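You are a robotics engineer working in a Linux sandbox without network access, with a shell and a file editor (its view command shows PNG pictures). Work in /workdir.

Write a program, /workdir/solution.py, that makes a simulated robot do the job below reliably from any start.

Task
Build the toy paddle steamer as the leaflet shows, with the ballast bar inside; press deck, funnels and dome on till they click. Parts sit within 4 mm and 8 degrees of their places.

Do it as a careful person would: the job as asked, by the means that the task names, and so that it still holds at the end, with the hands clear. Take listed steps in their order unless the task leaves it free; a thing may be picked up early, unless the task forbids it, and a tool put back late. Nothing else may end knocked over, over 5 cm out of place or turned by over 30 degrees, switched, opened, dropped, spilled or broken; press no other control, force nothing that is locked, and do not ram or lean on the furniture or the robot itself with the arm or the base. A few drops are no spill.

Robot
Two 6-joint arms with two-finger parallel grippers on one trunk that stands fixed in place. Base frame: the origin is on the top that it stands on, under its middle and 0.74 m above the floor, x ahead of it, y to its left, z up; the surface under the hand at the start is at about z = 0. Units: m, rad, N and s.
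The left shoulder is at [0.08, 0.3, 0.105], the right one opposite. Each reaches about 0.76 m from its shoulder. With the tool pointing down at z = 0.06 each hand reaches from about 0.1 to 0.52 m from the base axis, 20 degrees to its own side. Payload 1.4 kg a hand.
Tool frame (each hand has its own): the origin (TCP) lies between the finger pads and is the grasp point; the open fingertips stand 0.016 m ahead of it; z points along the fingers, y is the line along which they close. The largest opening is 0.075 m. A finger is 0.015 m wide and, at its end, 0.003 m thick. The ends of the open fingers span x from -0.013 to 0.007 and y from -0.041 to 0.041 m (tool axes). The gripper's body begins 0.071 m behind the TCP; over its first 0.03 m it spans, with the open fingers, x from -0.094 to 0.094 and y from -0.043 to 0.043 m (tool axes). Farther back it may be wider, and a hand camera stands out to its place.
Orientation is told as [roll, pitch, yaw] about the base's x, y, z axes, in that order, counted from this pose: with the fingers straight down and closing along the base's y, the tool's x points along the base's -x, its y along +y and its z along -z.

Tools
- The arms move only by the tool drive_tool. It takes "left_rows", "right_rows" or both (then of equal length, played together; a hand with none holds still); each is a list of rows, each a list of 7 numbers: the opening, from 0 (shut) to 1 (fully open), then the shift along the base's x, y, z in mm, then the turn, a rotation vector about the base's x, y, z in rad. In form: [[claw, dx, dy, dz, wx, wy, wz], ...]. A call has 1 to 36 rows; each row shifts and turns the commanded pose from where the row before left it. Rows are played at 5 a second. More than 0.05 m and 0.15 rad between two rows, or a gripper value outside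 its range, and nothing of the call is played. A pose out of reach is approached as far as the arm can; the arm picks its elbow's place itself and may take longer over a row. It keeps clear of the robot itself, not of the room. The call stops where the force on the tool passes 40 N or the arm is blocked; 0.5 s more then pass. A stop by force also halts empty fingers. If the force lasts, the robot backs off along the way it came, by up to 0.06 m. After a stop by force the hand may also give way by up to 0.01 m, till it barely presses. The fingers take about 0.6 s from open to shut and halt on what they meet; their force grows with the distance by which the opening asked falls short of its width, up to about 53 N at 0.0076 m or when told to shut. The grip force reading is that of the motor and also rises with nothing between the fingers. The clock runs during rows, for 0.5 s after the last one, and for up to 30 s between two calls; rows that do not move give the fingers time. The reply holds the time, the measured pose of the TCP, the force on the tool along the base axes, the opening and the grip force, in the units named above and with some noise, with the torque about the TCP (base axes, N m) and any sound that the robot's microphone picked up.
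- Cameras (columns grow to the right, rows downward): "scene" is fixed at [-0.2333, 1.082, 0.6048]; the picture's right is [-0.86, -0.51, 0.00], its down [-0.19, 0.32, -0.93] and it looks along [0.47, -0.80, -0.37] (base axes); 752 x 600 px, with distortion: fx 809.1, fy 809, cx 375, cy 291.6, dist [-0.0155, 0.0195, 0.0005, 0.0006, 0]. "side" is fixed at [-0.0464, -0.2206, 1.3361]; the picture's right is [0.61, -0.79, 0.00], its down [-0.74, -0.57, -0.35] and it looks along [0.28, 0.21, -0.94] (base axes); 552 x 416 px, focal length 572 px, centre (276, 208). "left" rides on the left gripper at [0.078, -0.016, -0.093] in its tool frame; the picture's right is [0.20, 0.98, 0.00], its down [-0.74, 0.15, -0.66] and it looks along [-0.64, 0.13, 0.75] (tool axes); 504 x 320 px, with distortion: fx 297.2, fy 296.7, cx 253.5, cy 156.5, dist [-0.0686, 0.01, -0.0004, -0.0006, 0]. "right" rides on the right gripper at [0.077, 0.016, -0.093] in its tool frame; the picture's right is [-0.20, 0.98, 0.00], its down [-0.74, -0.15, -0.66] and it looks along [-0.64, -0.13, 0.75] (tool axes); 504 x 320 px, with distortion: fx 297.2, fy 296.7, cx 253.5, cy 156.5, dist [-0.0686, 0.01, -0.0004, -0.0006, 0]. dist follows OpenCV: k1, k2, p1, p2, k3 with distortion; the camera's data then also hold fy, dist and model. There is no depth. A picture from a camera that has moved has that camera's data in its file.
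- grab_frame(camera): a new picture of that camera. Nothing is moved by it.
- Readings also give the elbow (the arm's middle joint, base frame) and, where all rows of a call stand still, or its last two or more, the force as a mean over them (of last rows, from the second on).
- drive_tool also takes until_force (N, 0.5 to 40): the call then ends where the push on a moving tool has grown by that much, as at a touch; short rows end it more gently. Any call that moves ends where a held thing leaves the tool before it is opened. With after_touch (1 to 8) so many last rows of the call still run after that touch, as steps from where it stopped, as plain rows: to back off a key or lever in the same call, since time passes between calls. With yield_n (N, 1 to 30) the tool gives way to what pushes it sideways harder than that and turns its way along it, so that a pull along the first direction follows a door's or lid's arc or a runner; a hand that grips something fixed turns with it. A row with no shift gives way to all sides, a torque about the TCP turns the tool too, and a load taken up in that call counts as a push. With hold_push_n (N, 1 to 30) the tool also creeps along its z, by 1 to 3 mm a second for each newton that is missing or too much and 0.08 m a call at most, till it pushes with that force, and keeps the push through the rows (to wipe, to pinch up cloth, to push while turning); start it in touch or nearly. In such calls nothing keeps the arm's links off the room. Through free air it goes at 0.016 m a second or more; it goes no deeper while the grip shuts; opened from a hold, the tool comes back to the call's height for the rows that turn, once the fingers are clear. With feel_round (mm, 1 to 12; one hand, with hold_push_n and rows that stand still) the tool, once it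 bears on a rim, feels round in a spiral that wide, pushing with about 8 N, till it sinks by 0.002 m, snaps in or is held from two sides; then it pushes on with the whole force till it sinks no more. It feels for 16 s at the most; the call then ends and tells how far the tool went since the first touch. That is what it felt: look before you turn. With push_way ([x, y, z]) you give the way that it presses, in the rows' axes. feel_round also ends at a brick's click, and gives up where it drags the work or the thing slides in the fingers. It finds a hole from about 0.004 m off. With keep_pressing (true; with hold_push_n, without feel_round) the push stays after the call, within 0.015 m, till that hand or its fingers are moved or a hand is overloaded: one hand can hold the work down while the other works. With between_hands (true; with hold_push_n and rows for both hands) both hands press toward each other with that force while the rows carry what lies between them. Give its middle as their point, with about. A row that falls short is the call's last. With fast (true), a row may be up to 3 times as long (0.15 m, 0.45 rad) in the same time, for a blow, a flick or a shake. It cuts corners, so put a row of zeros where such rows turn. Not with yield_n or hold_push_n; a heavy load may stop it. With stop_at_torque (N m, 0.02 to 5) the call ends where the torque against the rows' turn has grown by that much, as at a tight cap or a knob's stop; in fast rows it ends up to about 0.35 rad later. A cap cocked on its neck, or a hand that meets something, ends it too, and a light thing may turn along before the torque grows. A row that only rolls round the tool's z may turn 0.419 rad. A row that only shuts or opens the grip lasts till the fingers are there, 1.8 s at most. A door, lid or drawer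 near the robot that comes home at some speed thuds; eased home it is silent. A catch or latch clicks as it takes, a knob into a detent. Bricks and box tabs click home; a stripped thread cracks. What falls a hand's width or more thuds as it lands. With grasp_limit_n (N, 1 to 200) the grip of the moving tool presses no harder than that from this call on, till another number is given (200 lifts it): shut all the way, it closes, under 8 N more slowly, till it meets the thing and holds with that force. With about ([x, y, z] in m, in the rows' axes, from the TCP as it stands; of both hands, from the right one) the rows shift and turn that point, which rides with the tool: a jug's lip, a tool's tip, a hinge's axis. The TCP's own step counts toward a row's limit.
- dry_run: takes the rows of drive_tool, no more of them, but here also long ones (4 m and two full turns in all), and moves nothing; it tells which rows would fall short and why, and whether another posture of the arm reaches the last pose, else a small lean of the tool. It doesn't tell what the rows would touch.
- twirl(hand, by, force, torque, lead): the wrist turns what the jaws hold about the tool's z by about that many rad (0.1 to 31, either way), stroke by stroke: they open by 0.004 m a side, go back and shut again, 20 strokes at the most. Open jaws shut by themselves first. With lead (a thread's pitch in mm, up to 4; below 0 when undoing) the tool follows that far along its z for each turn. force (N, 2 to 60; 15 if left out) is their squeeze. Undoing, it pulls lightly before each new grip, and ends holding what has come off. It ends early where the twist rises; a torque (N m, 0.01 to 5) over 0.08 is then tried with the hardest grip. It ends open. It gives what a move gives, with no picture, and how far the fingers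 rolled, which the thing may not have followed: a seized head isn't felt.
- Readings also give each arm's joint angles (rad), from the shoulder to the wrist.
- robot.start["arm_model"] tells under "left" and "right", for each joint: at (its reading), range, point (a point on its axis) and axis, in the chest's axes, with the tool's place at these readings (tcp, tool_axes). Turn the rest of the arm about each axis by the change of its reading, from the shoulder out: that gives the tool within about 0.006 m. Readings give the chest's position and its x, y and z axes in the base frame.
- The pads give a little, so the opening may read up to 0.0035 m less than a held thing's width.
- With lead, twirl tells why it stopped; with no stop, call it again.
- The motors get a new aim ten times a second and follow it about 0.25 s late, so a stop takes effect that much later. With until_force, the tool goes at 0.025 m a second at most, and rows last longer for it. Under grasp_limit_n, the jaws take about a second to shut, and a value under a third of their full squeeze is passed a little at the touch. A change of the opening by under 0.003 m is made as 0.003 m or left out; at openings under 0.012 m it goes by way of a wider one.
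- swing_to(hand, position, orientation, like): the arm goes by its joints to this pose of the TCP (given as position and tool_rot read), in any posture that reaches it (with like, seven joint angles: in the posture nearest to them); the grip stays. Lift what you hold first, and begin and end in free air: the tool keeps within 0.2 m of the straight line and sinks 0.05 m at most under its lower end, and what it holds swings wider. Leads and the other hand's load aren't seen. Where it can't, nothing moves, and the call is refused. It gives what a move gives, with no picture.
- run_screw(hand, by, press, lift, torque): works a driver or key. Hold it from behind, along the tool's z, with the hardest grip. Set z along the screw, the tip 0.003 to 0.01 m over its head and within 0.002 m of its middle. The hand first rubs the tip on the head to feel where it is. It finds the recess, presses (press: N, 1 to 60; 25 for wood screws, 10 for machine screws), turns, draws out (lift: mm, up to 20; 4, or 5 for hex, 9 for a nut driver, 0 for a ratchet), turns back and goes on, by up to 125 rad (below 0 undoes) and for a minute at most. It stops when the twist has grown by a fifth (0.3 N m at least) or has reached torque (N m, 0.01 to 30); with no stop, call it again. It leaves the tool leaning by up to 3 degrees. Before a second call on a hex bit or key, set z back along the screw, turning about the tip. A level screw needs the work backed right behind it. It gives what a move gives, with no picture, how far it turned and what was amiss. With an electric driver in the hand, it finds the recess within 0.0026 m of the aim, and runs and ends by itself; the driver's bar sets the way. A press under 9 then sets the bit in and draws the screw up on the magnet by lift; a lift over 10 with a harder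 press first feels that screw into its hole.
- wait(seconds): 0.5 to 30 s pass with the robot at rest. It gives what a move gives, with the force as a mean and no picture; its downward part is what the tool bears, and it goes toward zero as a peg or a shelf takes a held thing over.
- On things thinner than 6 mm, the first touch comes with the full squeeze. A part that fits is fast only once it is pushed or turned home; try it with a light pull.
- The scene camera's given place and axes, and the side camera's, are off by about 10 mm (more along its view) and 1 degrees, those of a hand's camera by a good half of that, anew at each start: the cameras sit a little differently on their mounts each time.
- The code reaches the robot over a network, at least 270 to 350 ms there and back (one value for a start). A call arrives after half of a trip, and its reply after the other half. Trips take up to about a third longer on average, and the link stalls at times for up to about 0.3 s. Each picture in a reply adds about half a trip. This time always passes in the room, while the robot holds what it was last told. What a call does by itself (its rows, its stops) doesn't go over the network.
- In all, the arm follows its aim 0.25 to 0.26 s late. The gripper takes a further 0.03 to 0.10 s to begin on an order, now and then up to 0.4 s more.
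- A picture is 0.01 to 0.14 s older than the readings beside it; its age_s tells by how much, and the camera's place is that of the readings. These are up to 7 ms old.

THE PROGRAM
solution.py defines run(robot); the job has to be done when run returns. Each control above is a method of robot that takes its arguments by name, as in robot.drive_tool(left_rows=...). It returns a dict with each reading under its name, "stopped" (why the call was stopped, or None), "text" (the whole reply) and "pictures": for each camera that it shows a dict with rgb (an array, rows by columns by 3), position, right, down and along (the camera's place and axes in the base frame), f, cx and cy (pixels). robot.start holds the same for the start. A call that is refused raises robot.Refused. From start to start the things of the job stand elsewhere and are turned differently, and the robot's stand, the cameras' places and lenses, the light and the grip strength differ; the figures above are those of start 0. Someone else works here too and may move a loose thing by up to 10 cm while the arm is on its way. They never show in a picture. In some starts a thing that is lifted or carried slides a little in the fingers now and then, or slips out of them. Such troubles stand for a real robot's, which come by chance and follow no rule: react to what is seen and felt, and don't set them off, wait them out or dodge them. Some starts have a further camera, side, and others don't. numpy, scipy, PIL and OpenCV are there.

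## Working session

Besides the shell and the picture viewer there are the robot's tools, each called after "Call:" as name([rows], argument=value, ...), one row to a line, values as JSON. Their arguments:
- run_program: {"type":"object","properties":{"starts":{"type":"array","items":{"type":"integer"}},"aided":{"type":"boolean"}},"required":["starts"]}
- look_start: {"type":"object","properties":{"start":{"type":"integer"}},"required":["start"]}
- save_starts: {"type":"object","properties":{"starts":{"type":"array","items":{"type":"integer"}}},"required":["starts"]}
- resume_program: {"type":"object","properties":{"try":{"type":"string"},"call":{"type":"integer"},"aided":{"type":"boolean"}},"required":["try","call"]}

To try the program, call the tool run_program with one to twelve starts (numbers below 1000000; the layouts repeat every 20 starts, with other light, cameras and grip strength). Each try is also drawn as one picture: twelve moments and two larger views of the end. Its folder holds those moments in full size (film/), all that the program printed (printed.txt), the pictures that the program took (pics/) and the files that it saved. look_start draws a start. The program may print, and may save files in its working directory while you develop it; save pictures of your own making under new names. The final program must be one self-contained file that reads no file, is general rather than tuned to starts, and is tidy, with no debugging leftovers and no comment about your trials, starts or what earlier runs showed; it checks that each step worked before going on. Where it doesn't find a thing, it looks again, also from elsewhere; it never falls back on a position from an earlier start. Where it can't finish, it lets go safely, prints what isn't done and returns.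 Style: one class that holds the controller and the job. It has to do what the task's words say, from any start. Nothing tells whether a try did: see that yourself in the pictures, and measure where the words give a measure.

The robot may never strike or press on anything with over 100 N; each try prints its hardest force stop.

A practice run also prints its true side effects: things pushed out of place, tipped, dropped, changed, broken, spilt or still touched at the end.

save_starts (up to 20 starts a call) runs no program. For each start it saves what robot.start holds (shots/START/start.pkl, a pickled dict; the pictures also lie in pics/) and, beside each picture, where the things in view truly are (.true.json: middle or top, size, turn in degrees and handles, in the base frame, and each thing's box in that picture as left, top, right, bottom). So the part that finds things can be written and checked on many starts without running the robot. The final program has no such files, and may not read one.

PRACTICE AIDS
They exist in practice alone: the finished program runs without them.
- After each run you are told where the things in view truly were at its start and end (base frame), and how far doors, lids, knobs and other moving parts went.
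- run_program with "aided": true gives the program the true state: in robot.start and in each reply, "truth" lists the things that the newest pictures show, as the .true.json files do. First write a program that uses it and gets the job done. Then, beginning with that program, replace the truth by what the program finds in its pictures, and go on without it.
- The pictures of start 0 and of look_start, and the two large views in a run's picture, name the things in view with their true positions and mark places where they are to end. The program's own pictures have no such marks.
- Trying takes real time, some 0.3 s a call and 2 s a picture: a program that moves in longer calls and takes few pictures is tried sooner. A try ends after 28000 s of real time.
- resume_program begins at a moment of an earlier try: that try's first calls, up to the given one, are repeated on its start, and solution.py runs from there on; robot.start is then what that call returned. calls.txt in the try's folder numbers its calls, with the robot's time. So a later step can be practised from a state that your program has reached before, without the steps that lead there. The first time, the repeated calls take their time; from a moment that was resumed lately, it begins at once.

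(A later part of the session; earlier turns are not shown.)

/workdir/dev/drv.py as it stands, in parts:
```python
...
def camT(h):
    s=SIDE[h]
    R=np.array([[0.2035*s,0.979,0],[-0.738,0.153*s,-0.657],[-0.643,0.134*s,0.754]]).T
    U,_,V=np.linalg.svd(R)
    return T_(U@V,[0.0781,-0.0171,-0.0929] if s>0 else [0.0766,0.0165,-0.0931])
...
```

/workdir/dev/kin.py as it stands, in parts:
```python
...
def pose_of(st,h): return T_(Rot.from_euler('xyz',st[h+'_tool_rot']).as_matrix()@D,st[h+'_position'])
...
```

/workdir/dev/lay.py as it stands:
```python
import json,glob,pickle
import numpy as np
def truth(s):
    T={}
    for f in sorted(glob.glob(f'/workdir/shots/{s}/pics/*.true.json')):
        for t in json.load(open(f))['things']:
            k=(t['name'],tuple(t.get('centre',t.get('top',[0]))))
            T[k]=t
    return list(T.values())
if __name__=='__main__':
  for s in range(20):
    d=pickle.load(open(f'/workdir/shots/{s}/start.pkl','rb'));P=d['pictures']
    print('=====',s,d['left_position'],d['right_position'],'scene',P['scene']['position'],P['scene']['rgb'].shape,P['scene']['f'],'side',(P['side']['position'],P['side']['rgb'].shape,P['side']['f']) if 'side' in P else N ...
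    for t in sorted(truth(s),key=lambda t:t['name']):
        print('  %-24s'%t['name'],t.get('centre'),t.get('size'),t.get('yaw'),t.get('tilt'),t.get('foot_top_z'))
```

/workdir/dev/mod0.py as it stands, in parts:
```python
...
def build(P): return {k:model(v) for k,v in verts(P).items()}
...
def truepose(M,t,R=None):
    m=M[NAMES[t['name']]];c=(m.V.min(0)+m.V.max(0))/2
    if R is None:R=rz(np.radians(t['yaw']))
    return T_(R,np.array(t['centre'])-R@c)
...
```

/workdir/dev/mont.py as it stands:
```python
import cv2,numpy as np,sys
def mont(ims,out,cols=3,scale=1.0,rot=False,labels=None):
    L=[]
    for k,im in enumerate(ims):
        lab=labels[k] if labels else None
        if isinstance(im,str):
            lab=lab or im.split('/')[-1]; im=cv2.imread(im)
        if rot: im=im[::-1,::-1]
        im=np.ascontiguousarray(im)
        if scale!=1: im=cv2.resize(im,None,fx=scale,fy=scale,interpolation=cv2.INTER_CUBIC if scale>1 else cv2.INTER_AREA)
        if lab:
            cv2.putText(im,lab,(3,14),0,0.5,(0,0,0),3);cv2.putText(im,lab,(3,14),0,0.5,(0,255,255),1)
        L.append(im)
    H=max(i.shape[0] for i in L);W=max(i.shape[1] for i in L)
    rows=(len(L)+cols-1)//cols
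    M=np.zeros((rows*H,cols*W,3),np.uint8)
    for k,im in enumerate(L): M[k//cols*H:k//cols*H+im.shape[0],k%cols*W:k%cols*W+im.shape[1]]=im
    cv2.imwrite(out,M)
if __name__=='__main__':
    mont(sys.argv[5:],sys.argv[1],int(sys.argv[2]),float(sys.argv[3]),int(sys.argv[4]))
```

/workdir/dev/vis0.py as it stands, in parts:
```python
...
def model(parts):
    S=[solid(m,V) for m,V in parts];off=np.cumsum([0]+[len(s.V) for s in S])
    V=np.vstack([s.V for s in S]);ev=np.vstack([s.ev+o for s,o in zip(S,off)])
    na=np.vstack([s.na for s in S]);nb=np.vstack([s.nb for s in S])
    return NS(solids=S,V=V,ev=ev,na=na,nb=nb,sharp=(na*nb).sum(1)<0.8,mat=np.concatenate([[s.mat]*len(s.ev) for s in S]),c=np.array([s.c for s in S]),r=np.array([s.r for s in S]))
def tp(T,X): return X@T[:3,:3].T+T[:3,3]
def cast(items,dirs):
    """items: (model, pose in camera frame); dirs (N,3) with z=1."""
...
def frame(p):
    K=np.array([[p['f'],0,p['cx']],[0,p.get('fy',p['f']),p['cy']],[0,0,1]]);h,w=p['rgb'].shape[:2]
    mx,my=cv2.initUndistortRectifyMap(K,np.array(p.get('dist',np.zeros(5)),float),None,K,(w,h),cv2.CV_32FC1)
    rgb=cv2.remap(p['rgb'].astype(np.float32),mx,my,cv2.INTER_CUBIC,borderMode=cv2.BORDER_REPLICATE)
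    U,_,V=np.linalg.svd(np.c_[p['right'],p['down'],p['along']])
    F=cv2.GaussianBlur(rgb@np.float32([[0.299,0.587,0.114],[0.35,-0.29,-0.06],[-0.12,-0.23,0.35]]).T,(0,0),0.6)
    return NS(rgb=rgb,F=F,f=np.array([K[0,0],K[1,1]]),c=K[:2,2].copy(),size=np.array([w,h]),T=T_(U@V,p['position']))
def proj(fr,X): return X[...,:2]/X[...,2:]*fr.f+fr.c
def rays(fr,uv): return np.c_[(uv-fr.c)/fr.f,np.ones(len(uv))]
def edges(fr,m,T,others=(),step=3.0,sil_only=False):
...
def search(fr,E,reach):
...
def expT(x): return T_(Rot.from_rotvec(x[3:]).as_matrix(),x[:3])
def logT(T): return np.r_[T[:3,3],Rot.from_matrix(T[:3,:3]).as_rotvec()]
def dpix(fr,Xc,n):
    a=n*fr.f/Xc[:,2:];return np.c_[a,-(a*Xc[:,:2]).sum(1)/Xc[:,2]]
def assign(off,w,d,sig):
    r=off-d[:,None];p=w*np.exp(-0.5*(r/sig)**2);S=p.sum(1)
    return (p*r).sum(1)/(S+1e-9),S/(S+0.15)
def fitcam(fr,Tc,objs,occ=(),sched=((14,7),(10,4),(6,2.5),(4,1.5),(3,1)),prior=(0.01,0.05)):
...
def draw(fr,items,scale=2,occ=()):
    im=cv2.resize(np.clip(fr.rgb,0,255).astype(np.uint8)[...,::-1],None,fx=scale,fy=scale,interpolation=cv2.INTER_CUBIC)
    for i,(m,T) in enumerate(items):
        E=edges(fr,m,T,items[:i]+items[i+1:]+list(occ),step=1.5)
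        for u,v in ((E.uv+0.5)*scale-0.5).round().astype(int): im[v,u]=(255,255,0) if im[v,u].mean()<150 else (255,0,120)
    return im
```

```bash
cd /workdir/dev && cat >> fing0.py <<'E'
i=0
for h,w,s,o in O:
    print(h,w,s,{k:r.fun[i+2*j:i+2*j+2].round(1).tolist() for j,k in enumerate(o)});i+=2*len(o)
for drop in ('H','D','HD'):
    O0=O;O=[(h,w,s,{k:v for k,v in o.items() if k not in drop}) for h,w,s,o in O]
    r=least_squares(res,np.r_[V0.ravel(),np.zeros(12)]);print(drop,r.x.round(1),r.fun.std());O=O0
E
python3 fing0.py | tail -11; python3 -c "
import pickle,cv2,numpy as np
from mont import mont
ims=[]
for h in ('left','right'):
  for s in range(20):
    im=pickle.load(open(f'../shots/{s}/start.pkl','rb'))['pictures'][h]['rgb'][...,::-1];ims.append(im)
mont(ims,'../v/a.png',5,0.7,False,[str(i%20) for i in range(40)])
"
```

```text
left 0.0151 1 {'A': [-0.1, -0.3], 'B': [-0.4, 0.5], 'C': [2.3, -1.7], 'D': [5.1, 1.1], 'F': [-1.0, -0.8]}
right 0.0751 -1 {'B': [0.0, -2.9], 'A': [0.4, -3.5], 'F': [-0.5, -4.4], 'C': [0.7, -0.2], 'D': [2.9, 11.3]}
right 0.0751 1 {'A': [2.1, 1.9], 'B': [2.3, 1.5], 'C': [-0.4, 4.0], 'H': [-1.4, 1.4], 'F': [2.7, 3.7]}
right 0.0151 -1 {'B': [0.4, -0.6], 'A': [0.7, -1.2], 'C': [-1.8, -1.1], 'D': [-3.7, 1.6], 'F': [0.9, -0.3]}
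right 0.0151 1 {'A': [0.1, 0.3], 'B': [-0.9, 0.0], 'C': [-1.2, -1.8], 'D': [-1.6, -6.4], 'H': [0.5, -3.2]}
H [   4.3    0.1   15.8    4.9    2.2   14.9    1.2    8.4   -6.9   -9.5   30.9  -41.5   -3.3   -0.6   13.9 -523.6  788.1 2380.7   -3.6   -8.4    5.1  -23.    46.1   21.9    6.1   -0.6    2.2    6.9
  -42.   -34.7] 2.8518013746851603
D [   2.2    0.5   15.9    2.8    2.7   15.1    1.7    7.9  -10.1 -219.5  597.9 -191.5   -7.1    0.5   15.9    3.1    5.   -61.7    1.2   -4.5    3.    -5.3    5.9   -0.5    0.5    1.2    1.     6.7
    1.2   -3.4] 1.0638716765400302
HD [   2.1    0.5   15.9    2.7    2.7   15.1    1.7    7.9  -10.1 -489.6  172.6 -427.4   -7.2    0.6   16.  -211.3 1354.1   40.5    1.6   -4.2    3.2   -3.6    3.3   -0.9    0.5    1.1    0.7    5.6
    1.6   -2.6] 1.0880946566028473
```

View /workdir/v/a.png

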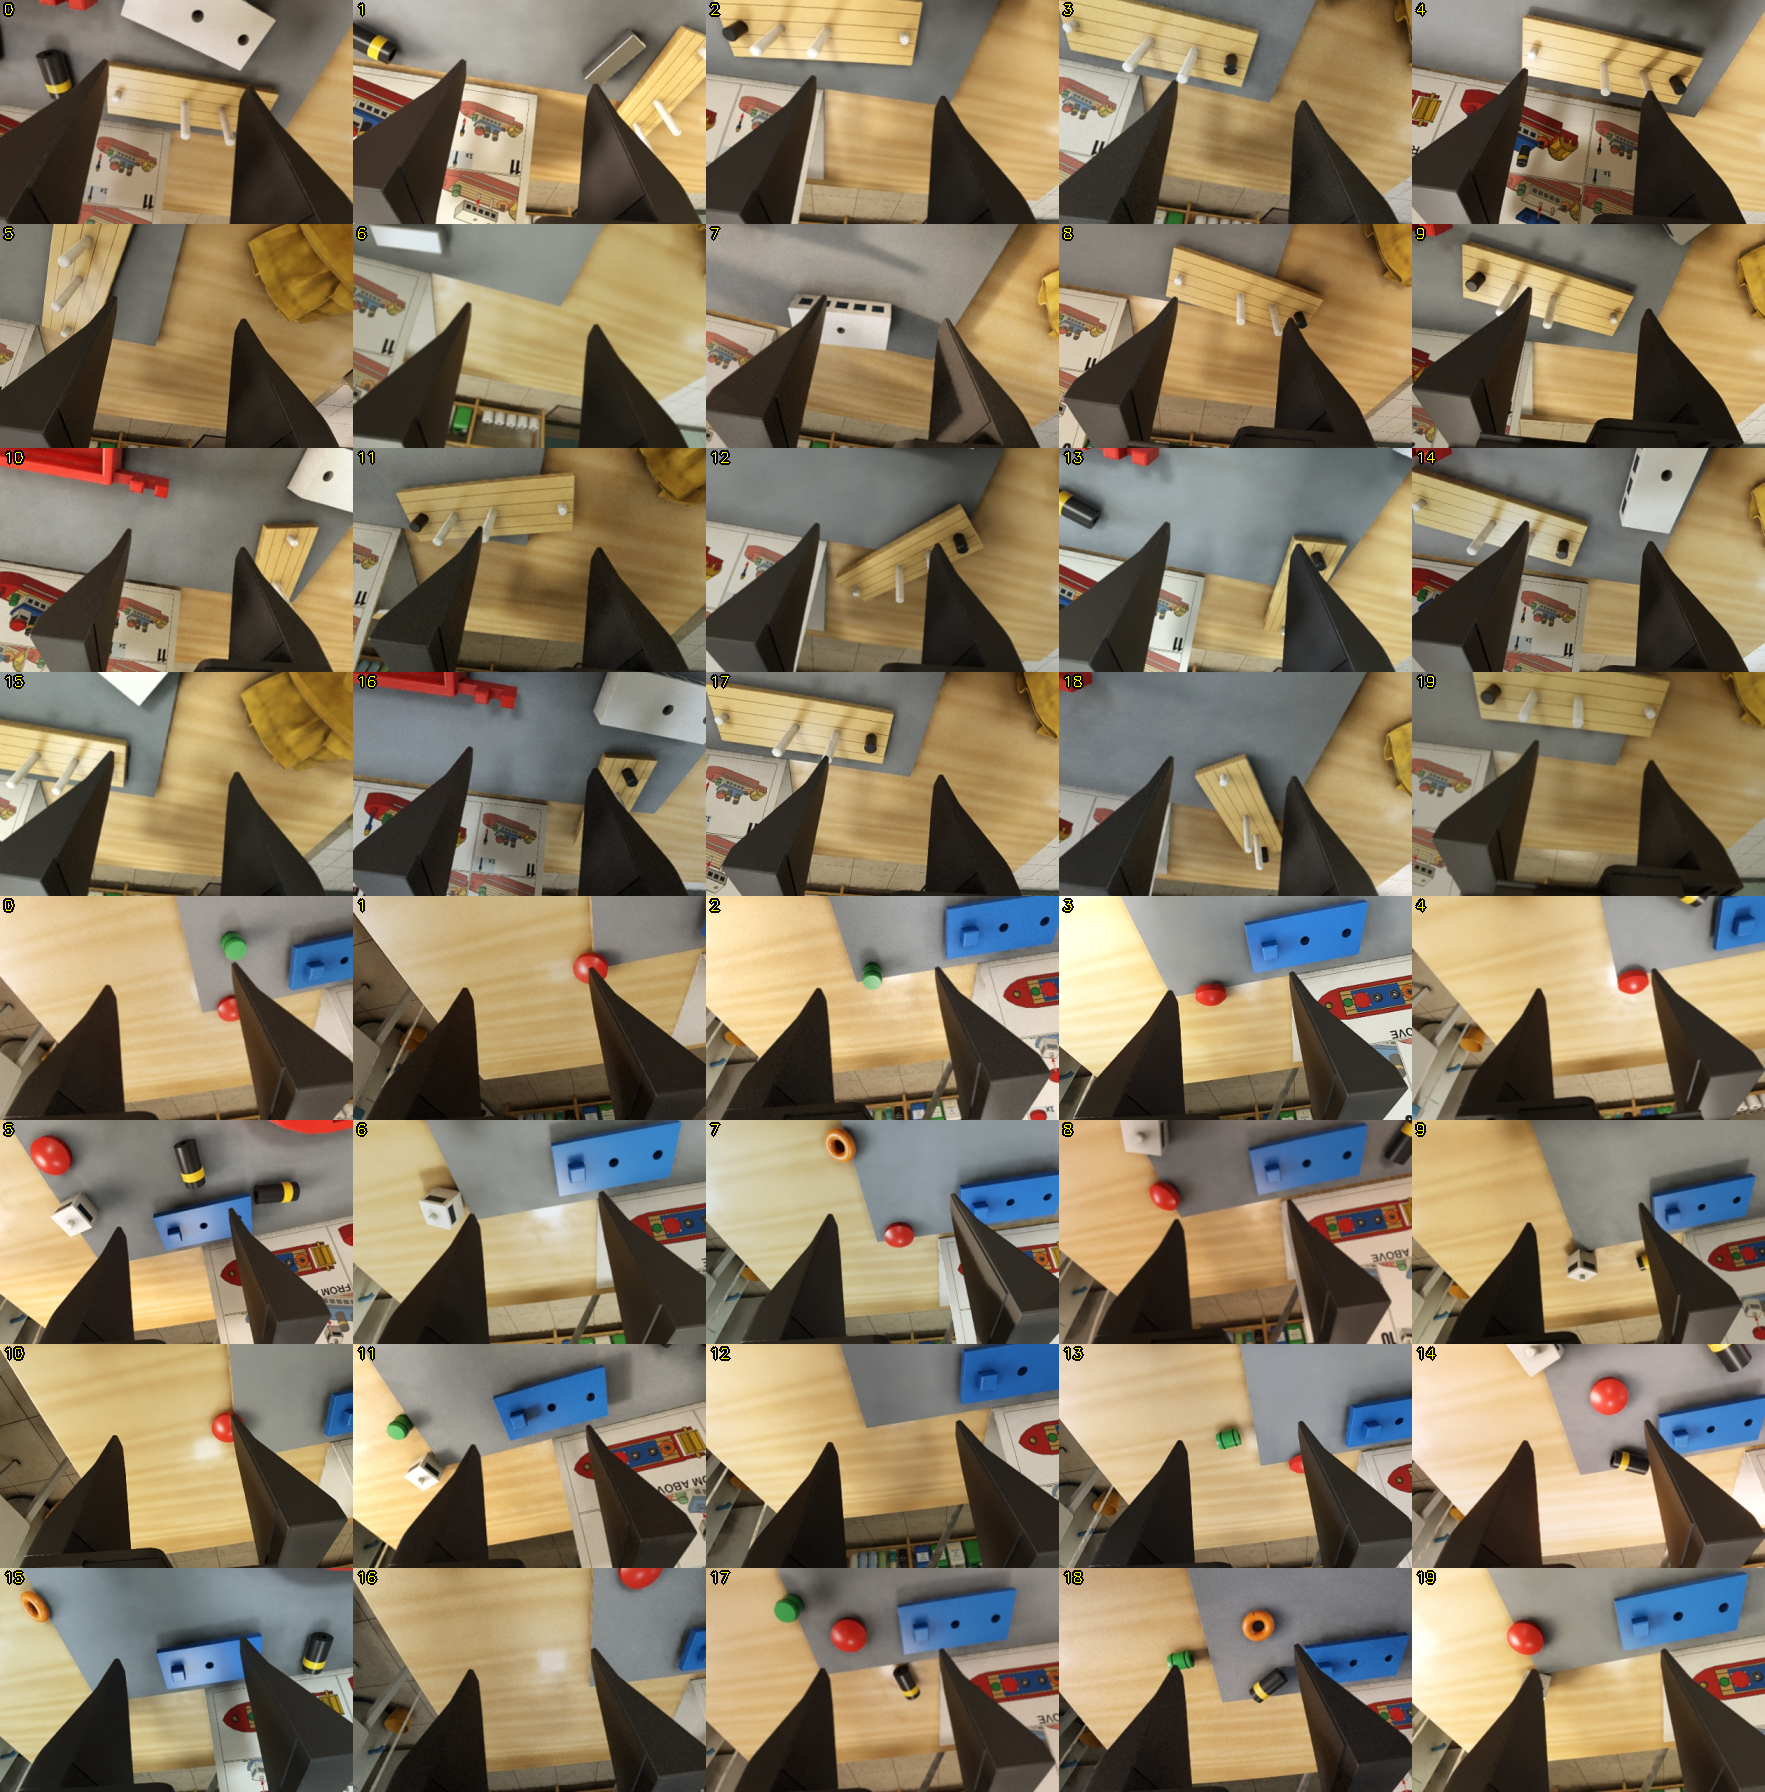

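```bash
cd /workdir/dev && cat > fing1.py <<'E'
from mod0 import *
from mont import mont
import pickle
np.set_printoptions(precision=2,suppress=True,linewidth=200)
F0=dict(xf=2.5,xb=-7,yt=2.5,yi0=0.3,zt=16,zc=-10,yc=8,xfc=2.5,zd=-52,yd=26,xfd=2.5,yid=2,xbd=-60,ybd=20,yib=1,ze=-62,ye=27,xm=-15,ym=30)
def fv(P,s):
    p=NS(**P);k=(p.zt-p.zc)/(p.zt-p.zd)
    L0=[(p.xf,p.yi0,p.zt),(p.xf,p.yt,p.zt),(p.xb,p.yi0,p.zt),(p.xb,p.yt,p.zt)]
    xb=p.xb+k*(p.xbd-p.xb)
    L1=[(p.xfc,p.yi0+k*(p.yid-p.yi0),p.zc),(p.xfc,p.yc,p.zc),(xb,p.yi0+k*(p.yib-p.yi0),p.zc),(xb,p.yc*0.7,p.zc)]
    L2=[(p.xfd,p.yid,p.zd),(p.xfd,p.yd,p.zd),(p.xbd,p.yib,p.zd),(p.xbd,p.ybd,p.zd),(p.xm,p.ym,p.zd)]
    L3=[(p.xfd,p.yid+1,p.ze),(p.xfd,p.ye,p.ze),(p.xbd-8,p.yib,p.ze),(p.xbd-8,p.ybd,p.ze),(p.xm,p.ym,p.ze)]
    return [('finger',np.array(a+b,float)*[1,s,1]) for a,b in((L0,L1),(L1,L2),(L2,L3))]
def fm(P,w): return [(m,V+[0,s*w*500,0]) for s in(1,-1) for m,V in fv(P,s)]
def coarse(fr,h,m):
    C=camT(h);E=edges(fr,m,inv(C),sil_only=True,step=5);g=(E.ma==0)|(E.mb==0);X=E.X[g];n=E.n[g]*np.where(E.mb[g]==0,1,-1)[:,None]
    L=cv2.GaussianBlur(np.log(np.clip(fr.rgb.max(2),20,130)),(0,0),2)
    a=np.arange(-12,12.1,1.2)/1000;G=np.stack(np.meshgrid(a,a,a),-1).reshape(-1,3)
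    uv=proj(fr,tp(inv(C),X)[None]-G[:,None]).astype(np.float32);n=n.astype(np.float32)
    sc=(cv2.remap(L,uv+3*n,None,1,borderMode=1)-cv2.remap(L,uv-3*n,None,1,borderMode=1)).mean(1)
    return C@T_(None,G[sc.argmax()])
if __name__=='__main__':
    obs=[]
    for s in range(20):
        d=pickle.load(open(f'../shots/{s}/start.pkl','rb'))
        for h in SIDE:obs.append(((s,h),frame(d['pictures'][h]),d[h+'_width']))
    for s in pickle.load(open('../runs/005_start18/shots.pkl','rb'))[:12]:obs.append(((18,s['cam']),frame(s['pic']),s['st'][s['cam']+'_width']))
    P=dict(F0);mount={k:coarse(fr,k[1],model(fm(P,w))) for k,fr,w in obs[:40]};keys=list(mount);names=[k for k in P]
    for reach,sig in ((12,6),(10,4),(8,3),(6,2),(4,1.5),(4,1),(3,1),(3,0.8),(3,0.7),(3,0.7)):
        N=len(names);H=np.zeros((N+240,N+240));b=np.zeros(N+240);rs=[]
        for k,fr,w in obs:
            m=model(fm(P,w));T=inv(mount[k]);E=edges(fr,m,T,sil_only=True);off,ww=search(fr,E,reach)
            r,W=assign(off,ww,np.zeros(len(off)),sig);W=W*((E.ma==0)|(E.mb==0));rs.append((np.sqrt((W*r*r).sum()/W.sum()),W.sum()/((E.ma==0)|(E.mb==0)).sum()))
            Xc=tp(T,E.X);g=dpix(fr,Xc,E.n);J=np.zeros((len(r),N+240));i=N+6*keys.index(k);J[:,i:i+6]=-np.c_[g,np.cross(Xc,g)]
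            for j,nm in enumerate(names):
                dV=np.vstack([v for _,v in fm({**P,nm:P[nm]+1},w)])/1000-m.V
                J[:,j]=((dV[E.ev[:,0]]*(1-E.t[:,None])+dV[E.ev[:,1]]*E.t[:,None])@T[:3,:3].T*g).sum(1)
            W=W*0.2/sig**2*(3 if w<0.07 else 1);H+=J.T@(J*W[:,None]);b+=J.T@(W*r)
        pr=np.r_[[1/10**2]*N,np.tile(np.repeat([1/0.0033**2,1/0.006**2],3),40)];x=np.r_[[P[k]-F0[k] for k in names],np.concatenate([logT(inv(camT(k[1]))@mount[k]) for k in keys])]
        dx=np.linalg.solve(H+np.diag(pr),b-pr*x)
        for j,nm in enumerate(names):P[nm]+=dx[j]
        for j,k in enumerate(keys):mount[k]=mount[k]@expT(dx[N+6*j:N+6*j+6])
        print(np.mean(rs,0),np.min(rs,0))
    print({k:round(float(v),2) for k,v in P.items()});X=x[N:].reshape(-1,6)*1000;print(X.std(0),X[0::2].mean(0),X[1::2].mean(0));print(np.linalg.norm(X[:,:3],axis=1),np.linalg.norm(X[:,3:],axis=1))
    pickle.dump((P,mount),open('fing.pkl','wb'))
    mont([draw(fr,[(model(fm(P,w)),inv(mount[k]))])[160:] for k,fr,w in [obs[i] for i in(8,19,44,50)]],'../v/a.png',2)
E
python3 fing1.py
```

```text
[1.92 0.87] [1.2  0.67]
[1.24 0.86] [0.82 0.62]
[1.   0.85] [0.63 0.59]
[0.8  0.84] [0.53 0.54]
[0.69 0.83] [0.43 0.52]
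[0.58 0.8 ] [0.36 0.46]
[0.52 0.8 ] [0.33 0.47]
[0.47 0.79] [0.32 0.42]
[0.43 0.78] [0.29 0.34]
[0.4  0.78] [0.28 0.28]
{'xf': 6.23, 'xb': -6.61, 'yt': 2.42, 'yi0': -0.42, 'zt': 13.32, 'zc': -12.78, 'yc': 6.93, 'xfc': 6.38, 'zd': -53.71, 'yd': 24.39, 'xfd': 5.91, 'yid': 2.91, 'xbd': -66.43, 'ybd': 25.48, 'yib': 2.98, 'ze': -62.61, 'ye': 24.61, 'xm': -20.07, 'ym': 24.89}
[2.86 3.36 5.98 4.88 5.   6.55] [ 0.27  1.02  1.64 -1.35 -1.9   2.51] [-0.74 -0.89 -1.49  1.32  4.15 -3.15]
[ 9.48  6.87 13.07  4.01  8.23  4.72  8.13  2.59  5.72  9.44  7.53 13.23  7.43  8.    2.78  5.47  8.4  10.21  8.24 11.98  9.15  5.    4.55  8.04  4.2   8.74 10.06  3.21  3.88  2.38  5.33  4.94  3.99
  4.9   9.22  4.64  6.91  1.68  8.92  9.07] [ 8.15  5.05  6.96 11.97 13.2   6.88 14.21 19.2   3.24  4.93  6.64  8.    3.18  8.82  9.48  7.19  6.06  9.25  6.17 14.76  9.2   3.44  9.4   5.2   8.21  5.49  7.45 14.84 11.56  7.53 14.28  6.09 10.54
  8.18  8.41  7.51 10.31 13.64  5.87 15.79]
```

View /workdir/v/a.png

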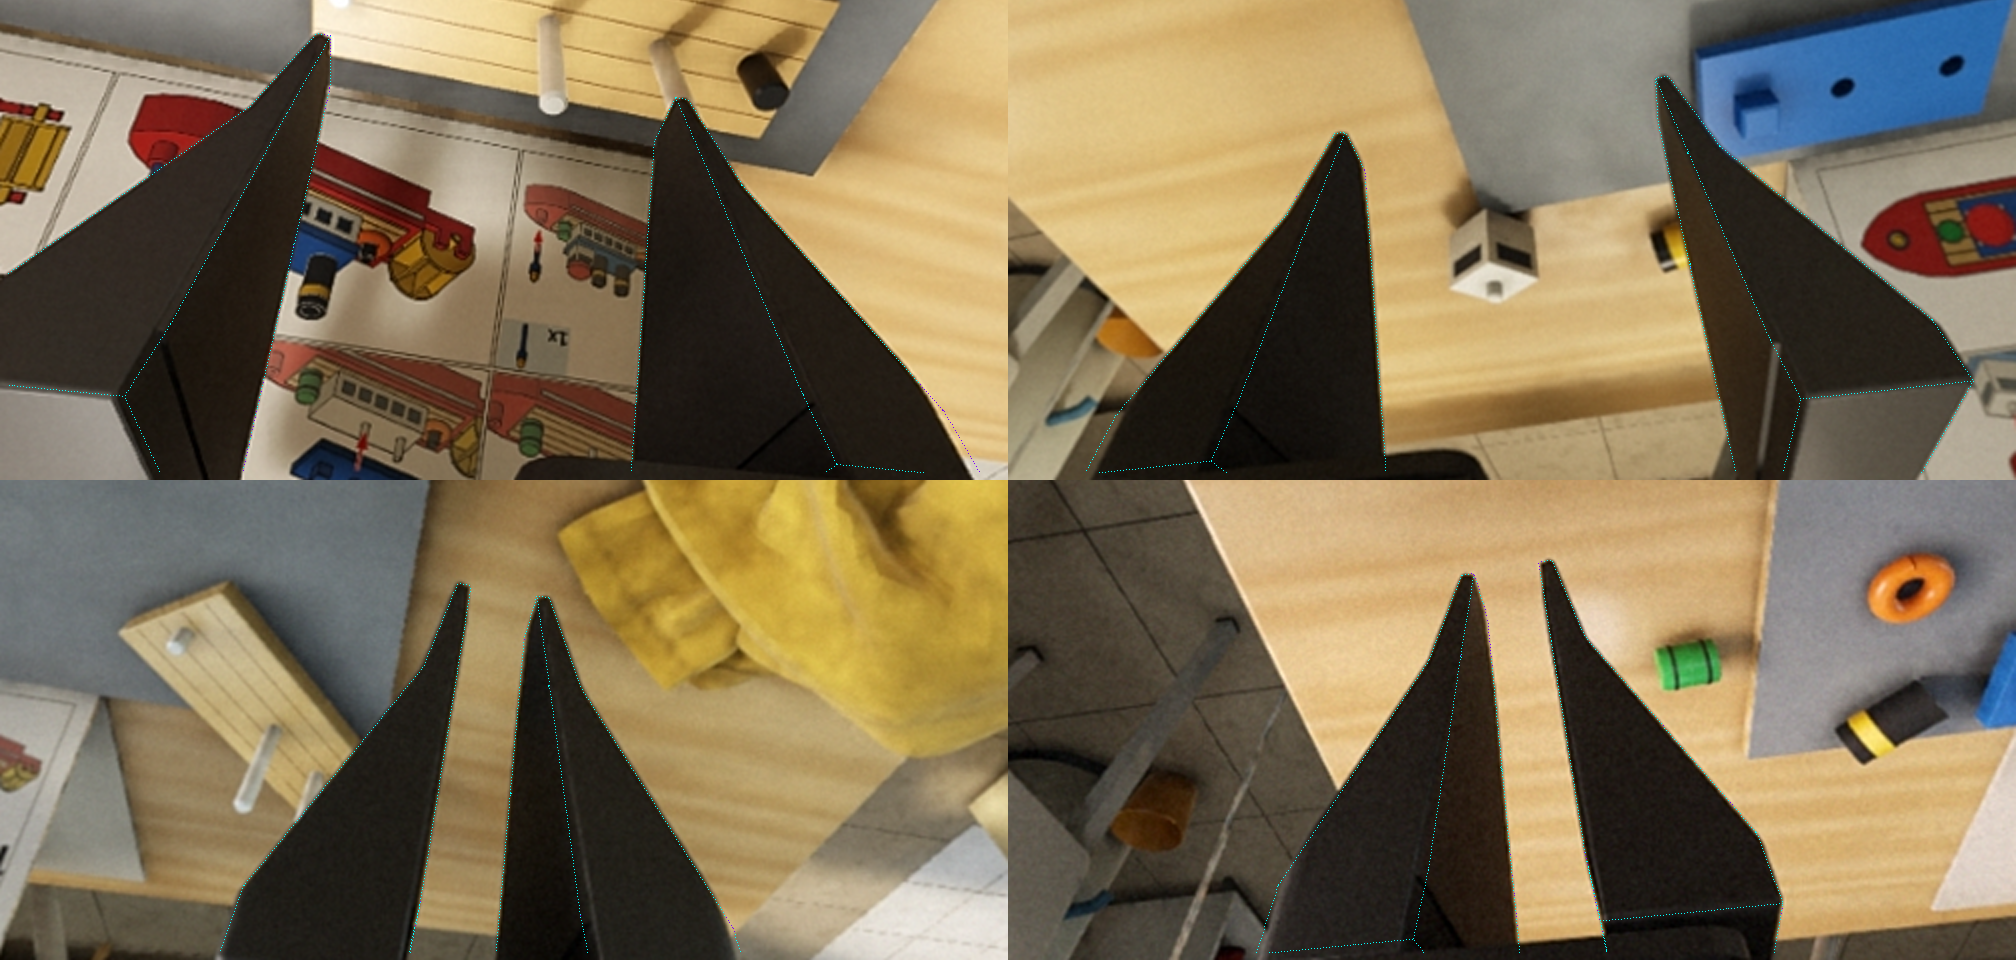

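```bash
cd /workdir/dev && python3 - <<'E'
import re
s=open('fing1.py').read()
a=s.index('F0=dict');b=s.index('def fm(')
s=s[:a]+'''F0=dict(xf=6.2,xb=-7,yt=2.4,yi0=-0.4,yi1=-0.4,zt=13.3,ztb=13.5,zc=-12.8,yc=7,zd=-53.7,yd=24.4,xfd=6,yid=2.9,xbd=-66,yib=3,ze=-62,zs=-47,ys=23,ybs=15,yic=0.8)
def fv(P,s):
    p=NS(**P)
    def lev(z,y,yb,yi=None):
        k=(p.zt-z)/(p.zt-p.zd);kb=(p.ztb-z)/(p.ztb-p.zd);xf=p.xf+k*(p.xfd-p.xf);xb=p.xb+kb*(p.xbd-p.xb)
        yi=np.interp(-z,[-p.zc,-p.zd,100],[p.yic,p.yid,p.yid+2])
        return [(xf,yi,z),(xf,y,z),(xb,p.yi1+kb*(p.yib-p.yi1),z),(xb,yb,z)]
    L0=[(p.xf,p.yi0,p.zt),(p.xf,p.yt,p.zt),(p.xb,p.yi1,p.ztb),(p.xb,p.yt,p.ztb)]
    L1=lev(p.zc,p.yc,p.yc*0.8);L2=lev(p.zs,p.ys,p.ybs);L3=lev(p.zd,p.yd,p.yd)
    return [('finger',np.array(a,float)*[1,s,1]) for a in(L0+L1,L1+L2+L3)]
'''+s[b:]
s=s.replace("np.tile(np.repeat([1/0.0033**2,1/0.006**2],3),40)","np.tile(1/np.array([.003,.003,.006,.008,.008,.008])**2,40)").replace("a=np.arange(-12,12.1,1.2)/1000;G=np.stack(np.meshgrid(a,a,a),-1)","a=np.arange(-12,12.1,1.2)/1000;G=np.stack(np.meshgrid(a,a,2*a),-1)").replace("((12,6),(10,4),(8,3),(6,2),","((8,3),(6,2),(4,1.5),(4,1),(4,1),(4,1),(4,1),")
open('fing1.py','w').write(s)
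E
python3 fing1.py | tail -7
cat > boot.py <<'E'
from fing1 import *
import lay
FP,mount=pickle.load(open('fing.pkl','rb'))
def colours(fr):
    hsv=cv2.cvtColor(cv2.GaussianBlur(np.clip(fr.rgb,0,255)/255,(0,0),0.7),cv2.COLOR_RGB2HSV);h,s,v=np.moveaxis(hsv,2,0)
    up=lambda x,a,b:np.clip((x-a)/(b-a),0,1);hue=lambda c,w:up(-abs((h-c+180)%360-180),-w-3,-w+3)
    P=np.zeros((len(MATS),*h.shape),np.float32)
    P[1]=hue(0,14)*up(s,.35,.55)*up(v,.1,.2);P[2]=hue(48,10)*up(s,.62,.75)*up(v,.15,.3);P[3]=hue(212,20)*up(s,.3,.5)*up(v,.1,.2);P[4]=hue(120,35)*up(s,.3,.5)*up(v,.1,.2)
    P[5]=hue(24,9)*up(s,.62,.75)*up(v,.3,.5);P[6]=up(-s,-.3,-.2)*up(v,.6,.75);P[7]=P[10]=up(-v,-.35,-.2);P[8]=hue(39,10)*up(s,.25,.35)*up(-s,-.75,-.62)
    return P
def shift(fr,Tc,objs,occ,R=50):
    P=colours(fr);items=[(m,inv(Tc)@T) for m,T in objs];pts=[]
    uu,vv=np.meshgrid(np.arange(0,504,4),np.arange(0,320,4));uv=np.c_[uu.ravel(),vv.ravel()];_,mat,_,_=cast(items,rays(fr,uv))
    _,mf,_,_=cast(occ,rays(fr,uv));free=(mf==0).reshape(uu.shape);mat=mat.reshape(uu.shape);sc=0
    for k in range(1,8):
        A=((P[k,::4,::4]-0.3)*free).astype(np.float32);sc=sc+cv2.matchTemplate(np.pad(A,R//4),(mat==k).astype(np.float32),cv2.TM_CCORR)
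    dv,du=(np.array(np.unravel_index(sc.argmax(),sc.shape))-R//4)*4
    return Tc@expT(np.array([-du/297*0.2,-dv/297*0.2,0,0,0,0]))
def kinT(h,q,x): return fk(h,q+x[:6])@expT(x[6:12])
if __name__=='__main__':
    from scipy.optimize import least_squares
    M=build(P0);S=pickle.load(open('../runs/004_start0/shots.pkl','rb'))
    objs=[(M[NAMES[t['name']]],truepose(M,t)) for t in lay.truth(0) if t['name'] in NAMES and t['tilt']<12 and t['name']!='toy barrel']
    out=[]
    for i,s in enumerate(S):
        h=s['cam'];fr=frame(s['pic']);occ=[(model(fm(FP,0.0749)),inv(mount[0,h]))];Tt=pose_of(s['st'],h)
        Tc=shift(fr,Tt@mount[0,h],objs,occ);Tc,sc,H=fitcam(fr,Tc,objs,occ,sched=((10,4),(8,3),(6,2.5),(4,1.5),(3,1)))
        out.append(NS(h=h,fr=fr,q=ik(h,Tt),Tc=Tc,sc=sc,H=H,occ=occ))
    for rnd in range(2):
      for h in SIDE:
        O=[o for o in out if o.h==h and o.sc>0.55];Ls=[np.linalg.cholesky(np.linalg.inv(np.linalg.inv(o.H+np.eye(6))*4+np.diag([.002**2]*3+[.01**2]*3))).T for o in O]
        r=least_squares(lambda x:np.concatenate([L@logT(inv(o.Tc)@kinT(h,o.q,x)@mount[0,h]) for o,L in zip(O,Ls)]+[x/np.r_[[.05]*6,[.002]*3,[.005]*3]]),np.zeros(12),loss='cauchy')
        print(h,len(O),r.x*1000,np.median(abs(r.fun)))
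        for o in out:
            if o.h==h:o.Tk=kinT(h,o.q,r.x)@mount[0,h];o.Tc,o.sc,o.H=fitcam(o.fr,o.Tk,objs,o.occ,sched=((10,4),(8,3),(6,2.5),(4,1.5),(3,1)),prior=(0.003,0.015))
    print([round(float(o.sc),2) for o in out]);pickle.dump(out,open('boot.pkl','wb'))
    mont([draw(out[i].fr,[(m,inv(out[i].Tc)@T) for m,T in objs],occ=out[i].occ) for i in (1,16,33,46)],'../v/a.png',2,1,True)
E
python3 boot.py
```

```text
[0.37 0.74] [0.28 0.29]
[0.35 0.74] [0.27 0.24]
{'xf': 5.87, 'xb': -6.8, 'yt': 2.57, 'yi0': -0.16, 'yi1': -0.47, 'zt': 13.73, 'ztb': 12.38, 'zc': -12.65, 'yc': 7.21, 'zd': -55.24, 'yd': 24.84, 'xfd': 5.97, 'yid': 3.22, 'xbd': -67.92, 'yib': 3.18, 'ze': -62.0, 'zs': -45.85, 'ys': 21.06, 'ybs': 15.0, 'yic': 0.58}
[2.67 3.23 6.97 5.5  5.64 6.79] [ 0.5   0.98  2.38 -2.45 -1.42  2.53] [-0.73 -0.77 -1.79  0.47  4.33 -3.2 ]
[21.49  6.52 12.94  3.86  8.11  5.36  7.86  2.44  5.59  9.95  7.34 13.67  7.31  7.88  2.87  5.57  8.59 10.95  8.56 12.24 10.07  5.49  4.62  8.02  4.21  8.57  9.84  3.16  3.91  2.36  5.18  4.78  3.77
  4.86  9.63  4.56  6.69  1.26  9.73  8.84] [ 6.94  7.8   9.37 14.52 13.99  5.2  15.18 21.72  3.14  8.19  8.98  7.37  4.49 11.24 11.64  7.21  7.23  9.08  8.58 16.07 11.17  3.8  10.69  5.03  9.34  4.72  7.63 15.17 12.95  9.69 14.69  4.37 12.94
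  9.07  9.81  8.59  9.84 11.86  5.16 15.87]
left 11 [-12.16  55.28  -7.28  10.52 -22.28 -37.83   1.17   0.4  -15.8   -5.37  -0.68   0.13] 0.6788543264369339
right 25 [-12.64  -6.37  -5.74  16.36 -12.71  11.33   1.11   0.15   5.23  -0.05   1.24   0.07] 0.48983358593486226
left 11 [-13.56  55.19 -67.14  66.49 -26.91 -44.55   1.39   0.67  -0.86  -1.27   3.04   0.08] 0.608754169602765
right 25 [-13.11  -2.6   -5.4   15.39 -13.95  11.44   0.93   0.1    3.81   0.12   1.58   0.08] 0.3445280310113409
[0.4, 0.36, 0.47, 0.47, 0.53, 0.42, 0.37, 0.33, 0.33, 0.53, 0.52, 0.37, 0.5, 0.59, 0.6, 0.61, 0.42, 0.64, 0.69, 0.67, 0.43, 0.47, 0.74, 0.58, 0.56, 0.47, 0.51, 0.49, 0.47, 0.52, 0.54, 0.57, 0.41, 0.51, 0.5, 0.59, 0.64, 0.54, 0.5, 0.55, 0.51, 0.5, 0.5, 0.54, 0.52, 0.55, 0.57, 0.5, 0.52, 0.5, 0.72, 0.65, 0.68, 0.62, 0.59, 0.78, 0.75, 0.76, 0.6, 0.64, 0.76, 0.63, 0.71, 0.62, 0.58, 0.8, 0.74, 0.77, 0.53, 0.7, 0.61, 0.65, 0.6, 0.59, 0.46]
```

View /workdir/v/a.png

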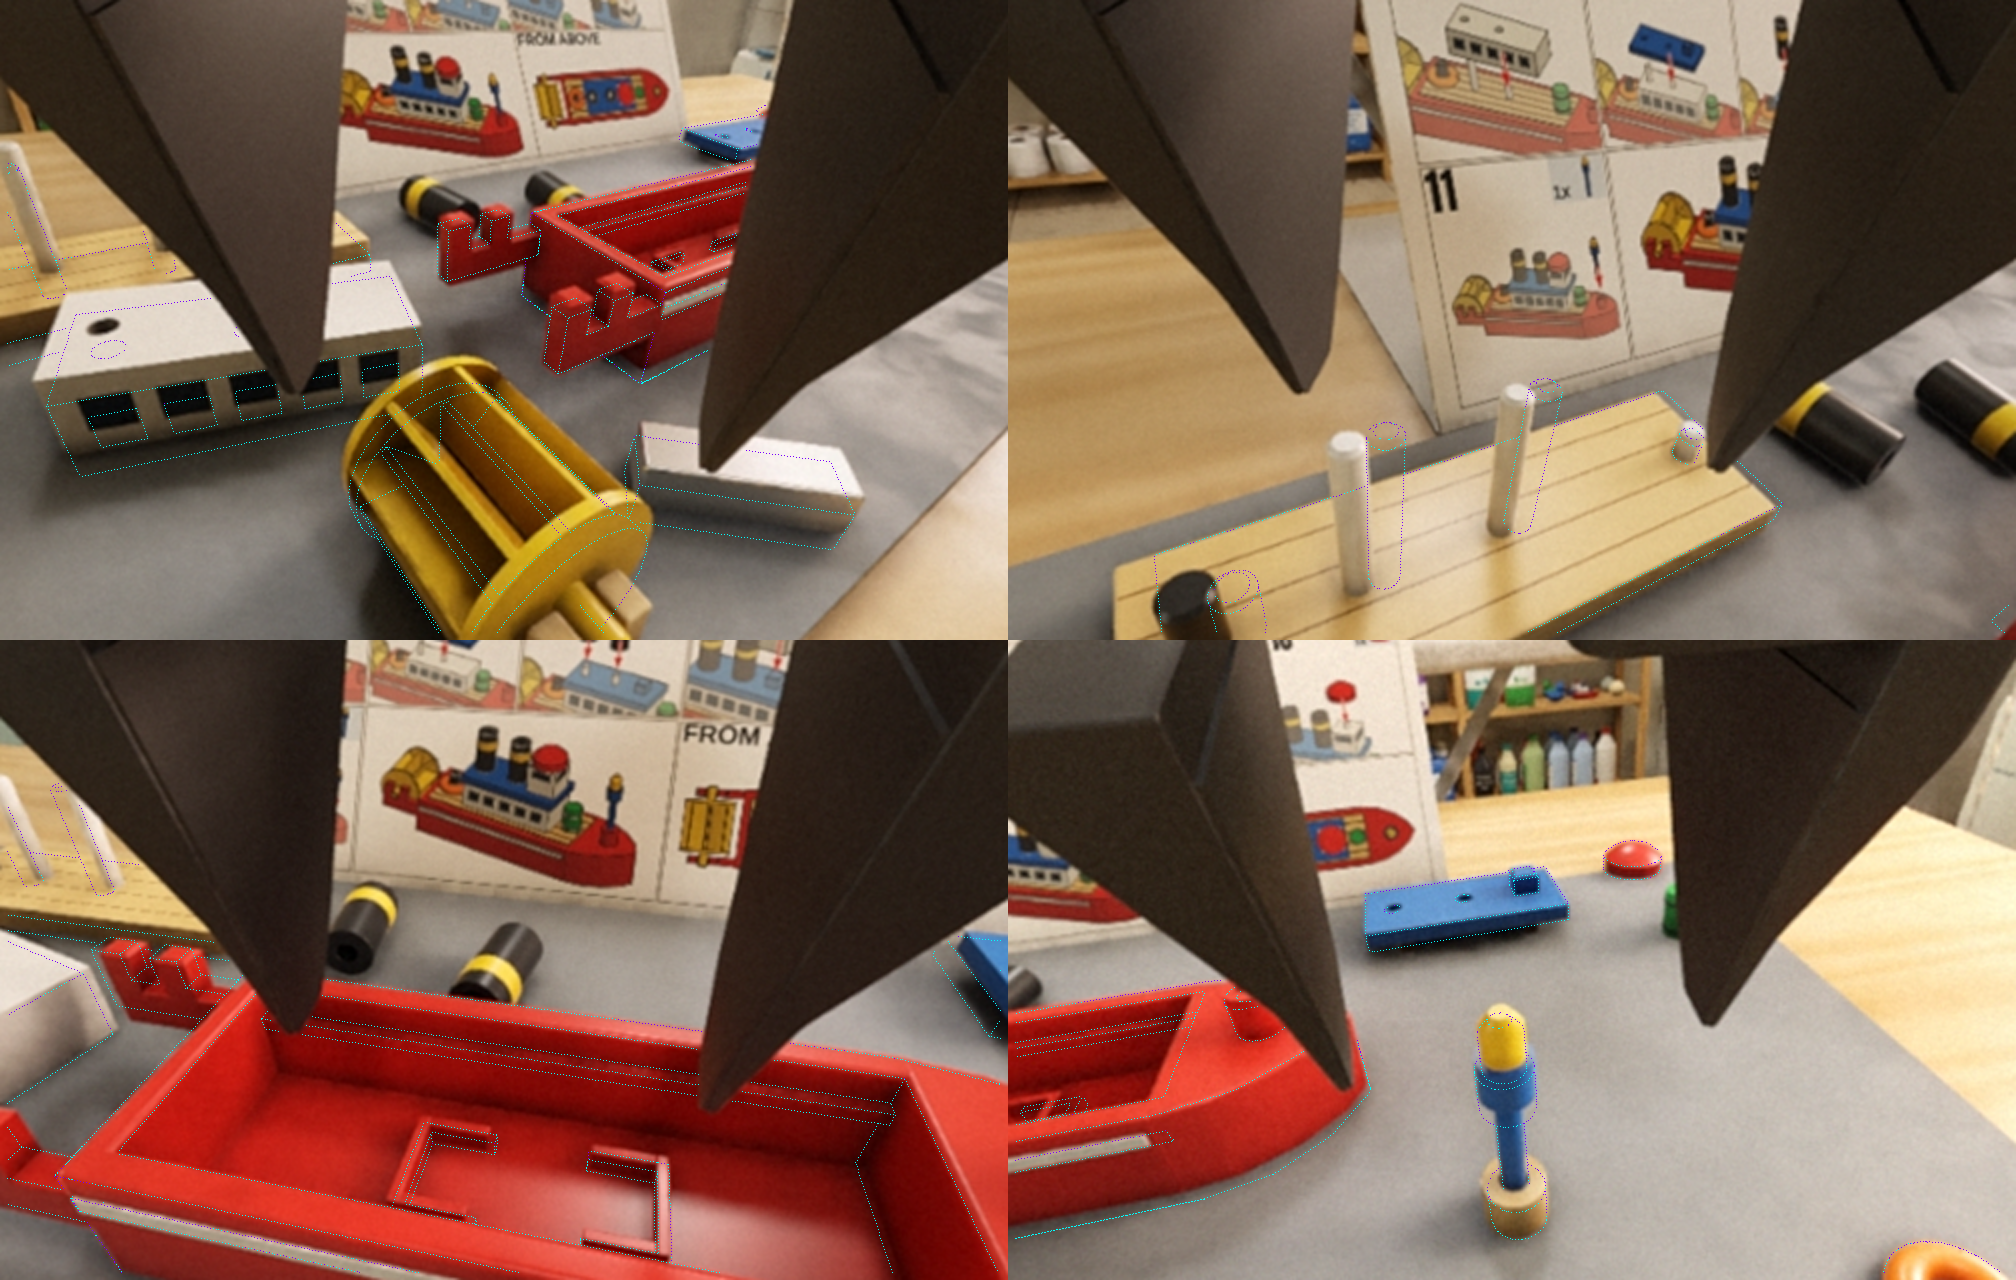

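```bash
cd /workdir/dev && cat > t2.py <<'E'
from boot import *
S=pickle.load(open('../runs/004_start0/shots.pkl','rb'))
print(logT(inv(camT('left'))@mount[0,'left'])*1000)
m=model(fm(FP,0.0749));ims=[]
for i in (0,4,9,14,22,29,50,55,60,65,70):
    h=S[i]['cam'];fr=frame(S[i]['pic']);C=coarse(fr,h,m);C,sc,H=fitcam(fr,C,[(m,np.eye(4))],sched=((6,2.5),(4,1.5),(3,1),(3,.7)),prior=(0.005,0.008));print(h,sc,logT(inv(camT(h))@C)*1000)
E
python3 t2.py
```

```text
[-0.57  4.59 20.94 -3.74  6.86 -1.56]
left 0.664463075939687 [-1.3   4.84 20.86 -1.46 12.6  -2.62]
left 0.7376797255862372 [-1.27  4.78 20.92 -2.62 12.25 -2.98]
left 0.3157824081069435 [ -9.56   7.69   0.15  -2.65  20.95 -12.49]
left 0.7121939514448162 [-1.32  4.86 20.88 -1.58 12.99 -2.6 ]
left 0.6032497863663346 [-1.18  4.4  21.53 -2.69 11.96 -2.13]
left 0.7466065864427702 [-1.3   4.82 20.89 -2.11 12.61 -2.81]
right 0.6307515957167885 [ 3.92  3.14  4.64 -2.49  1.16 -3.64]
right 0.586215991962327 [ 3.82  2.65  5.22 -4.6   2.16 -2.36]
right 0.615386165544609 [ 3.8   3.04  4.6  -3.67  2.22 -2.95]
right 0.6228847033155038 [ 3.81  3.12  4.62 -2.88  2.24 -3.2 ]
right 0.6331391354559469 [ 4.06  2.95  4.98 -2.77  0.93 -1.26]
```

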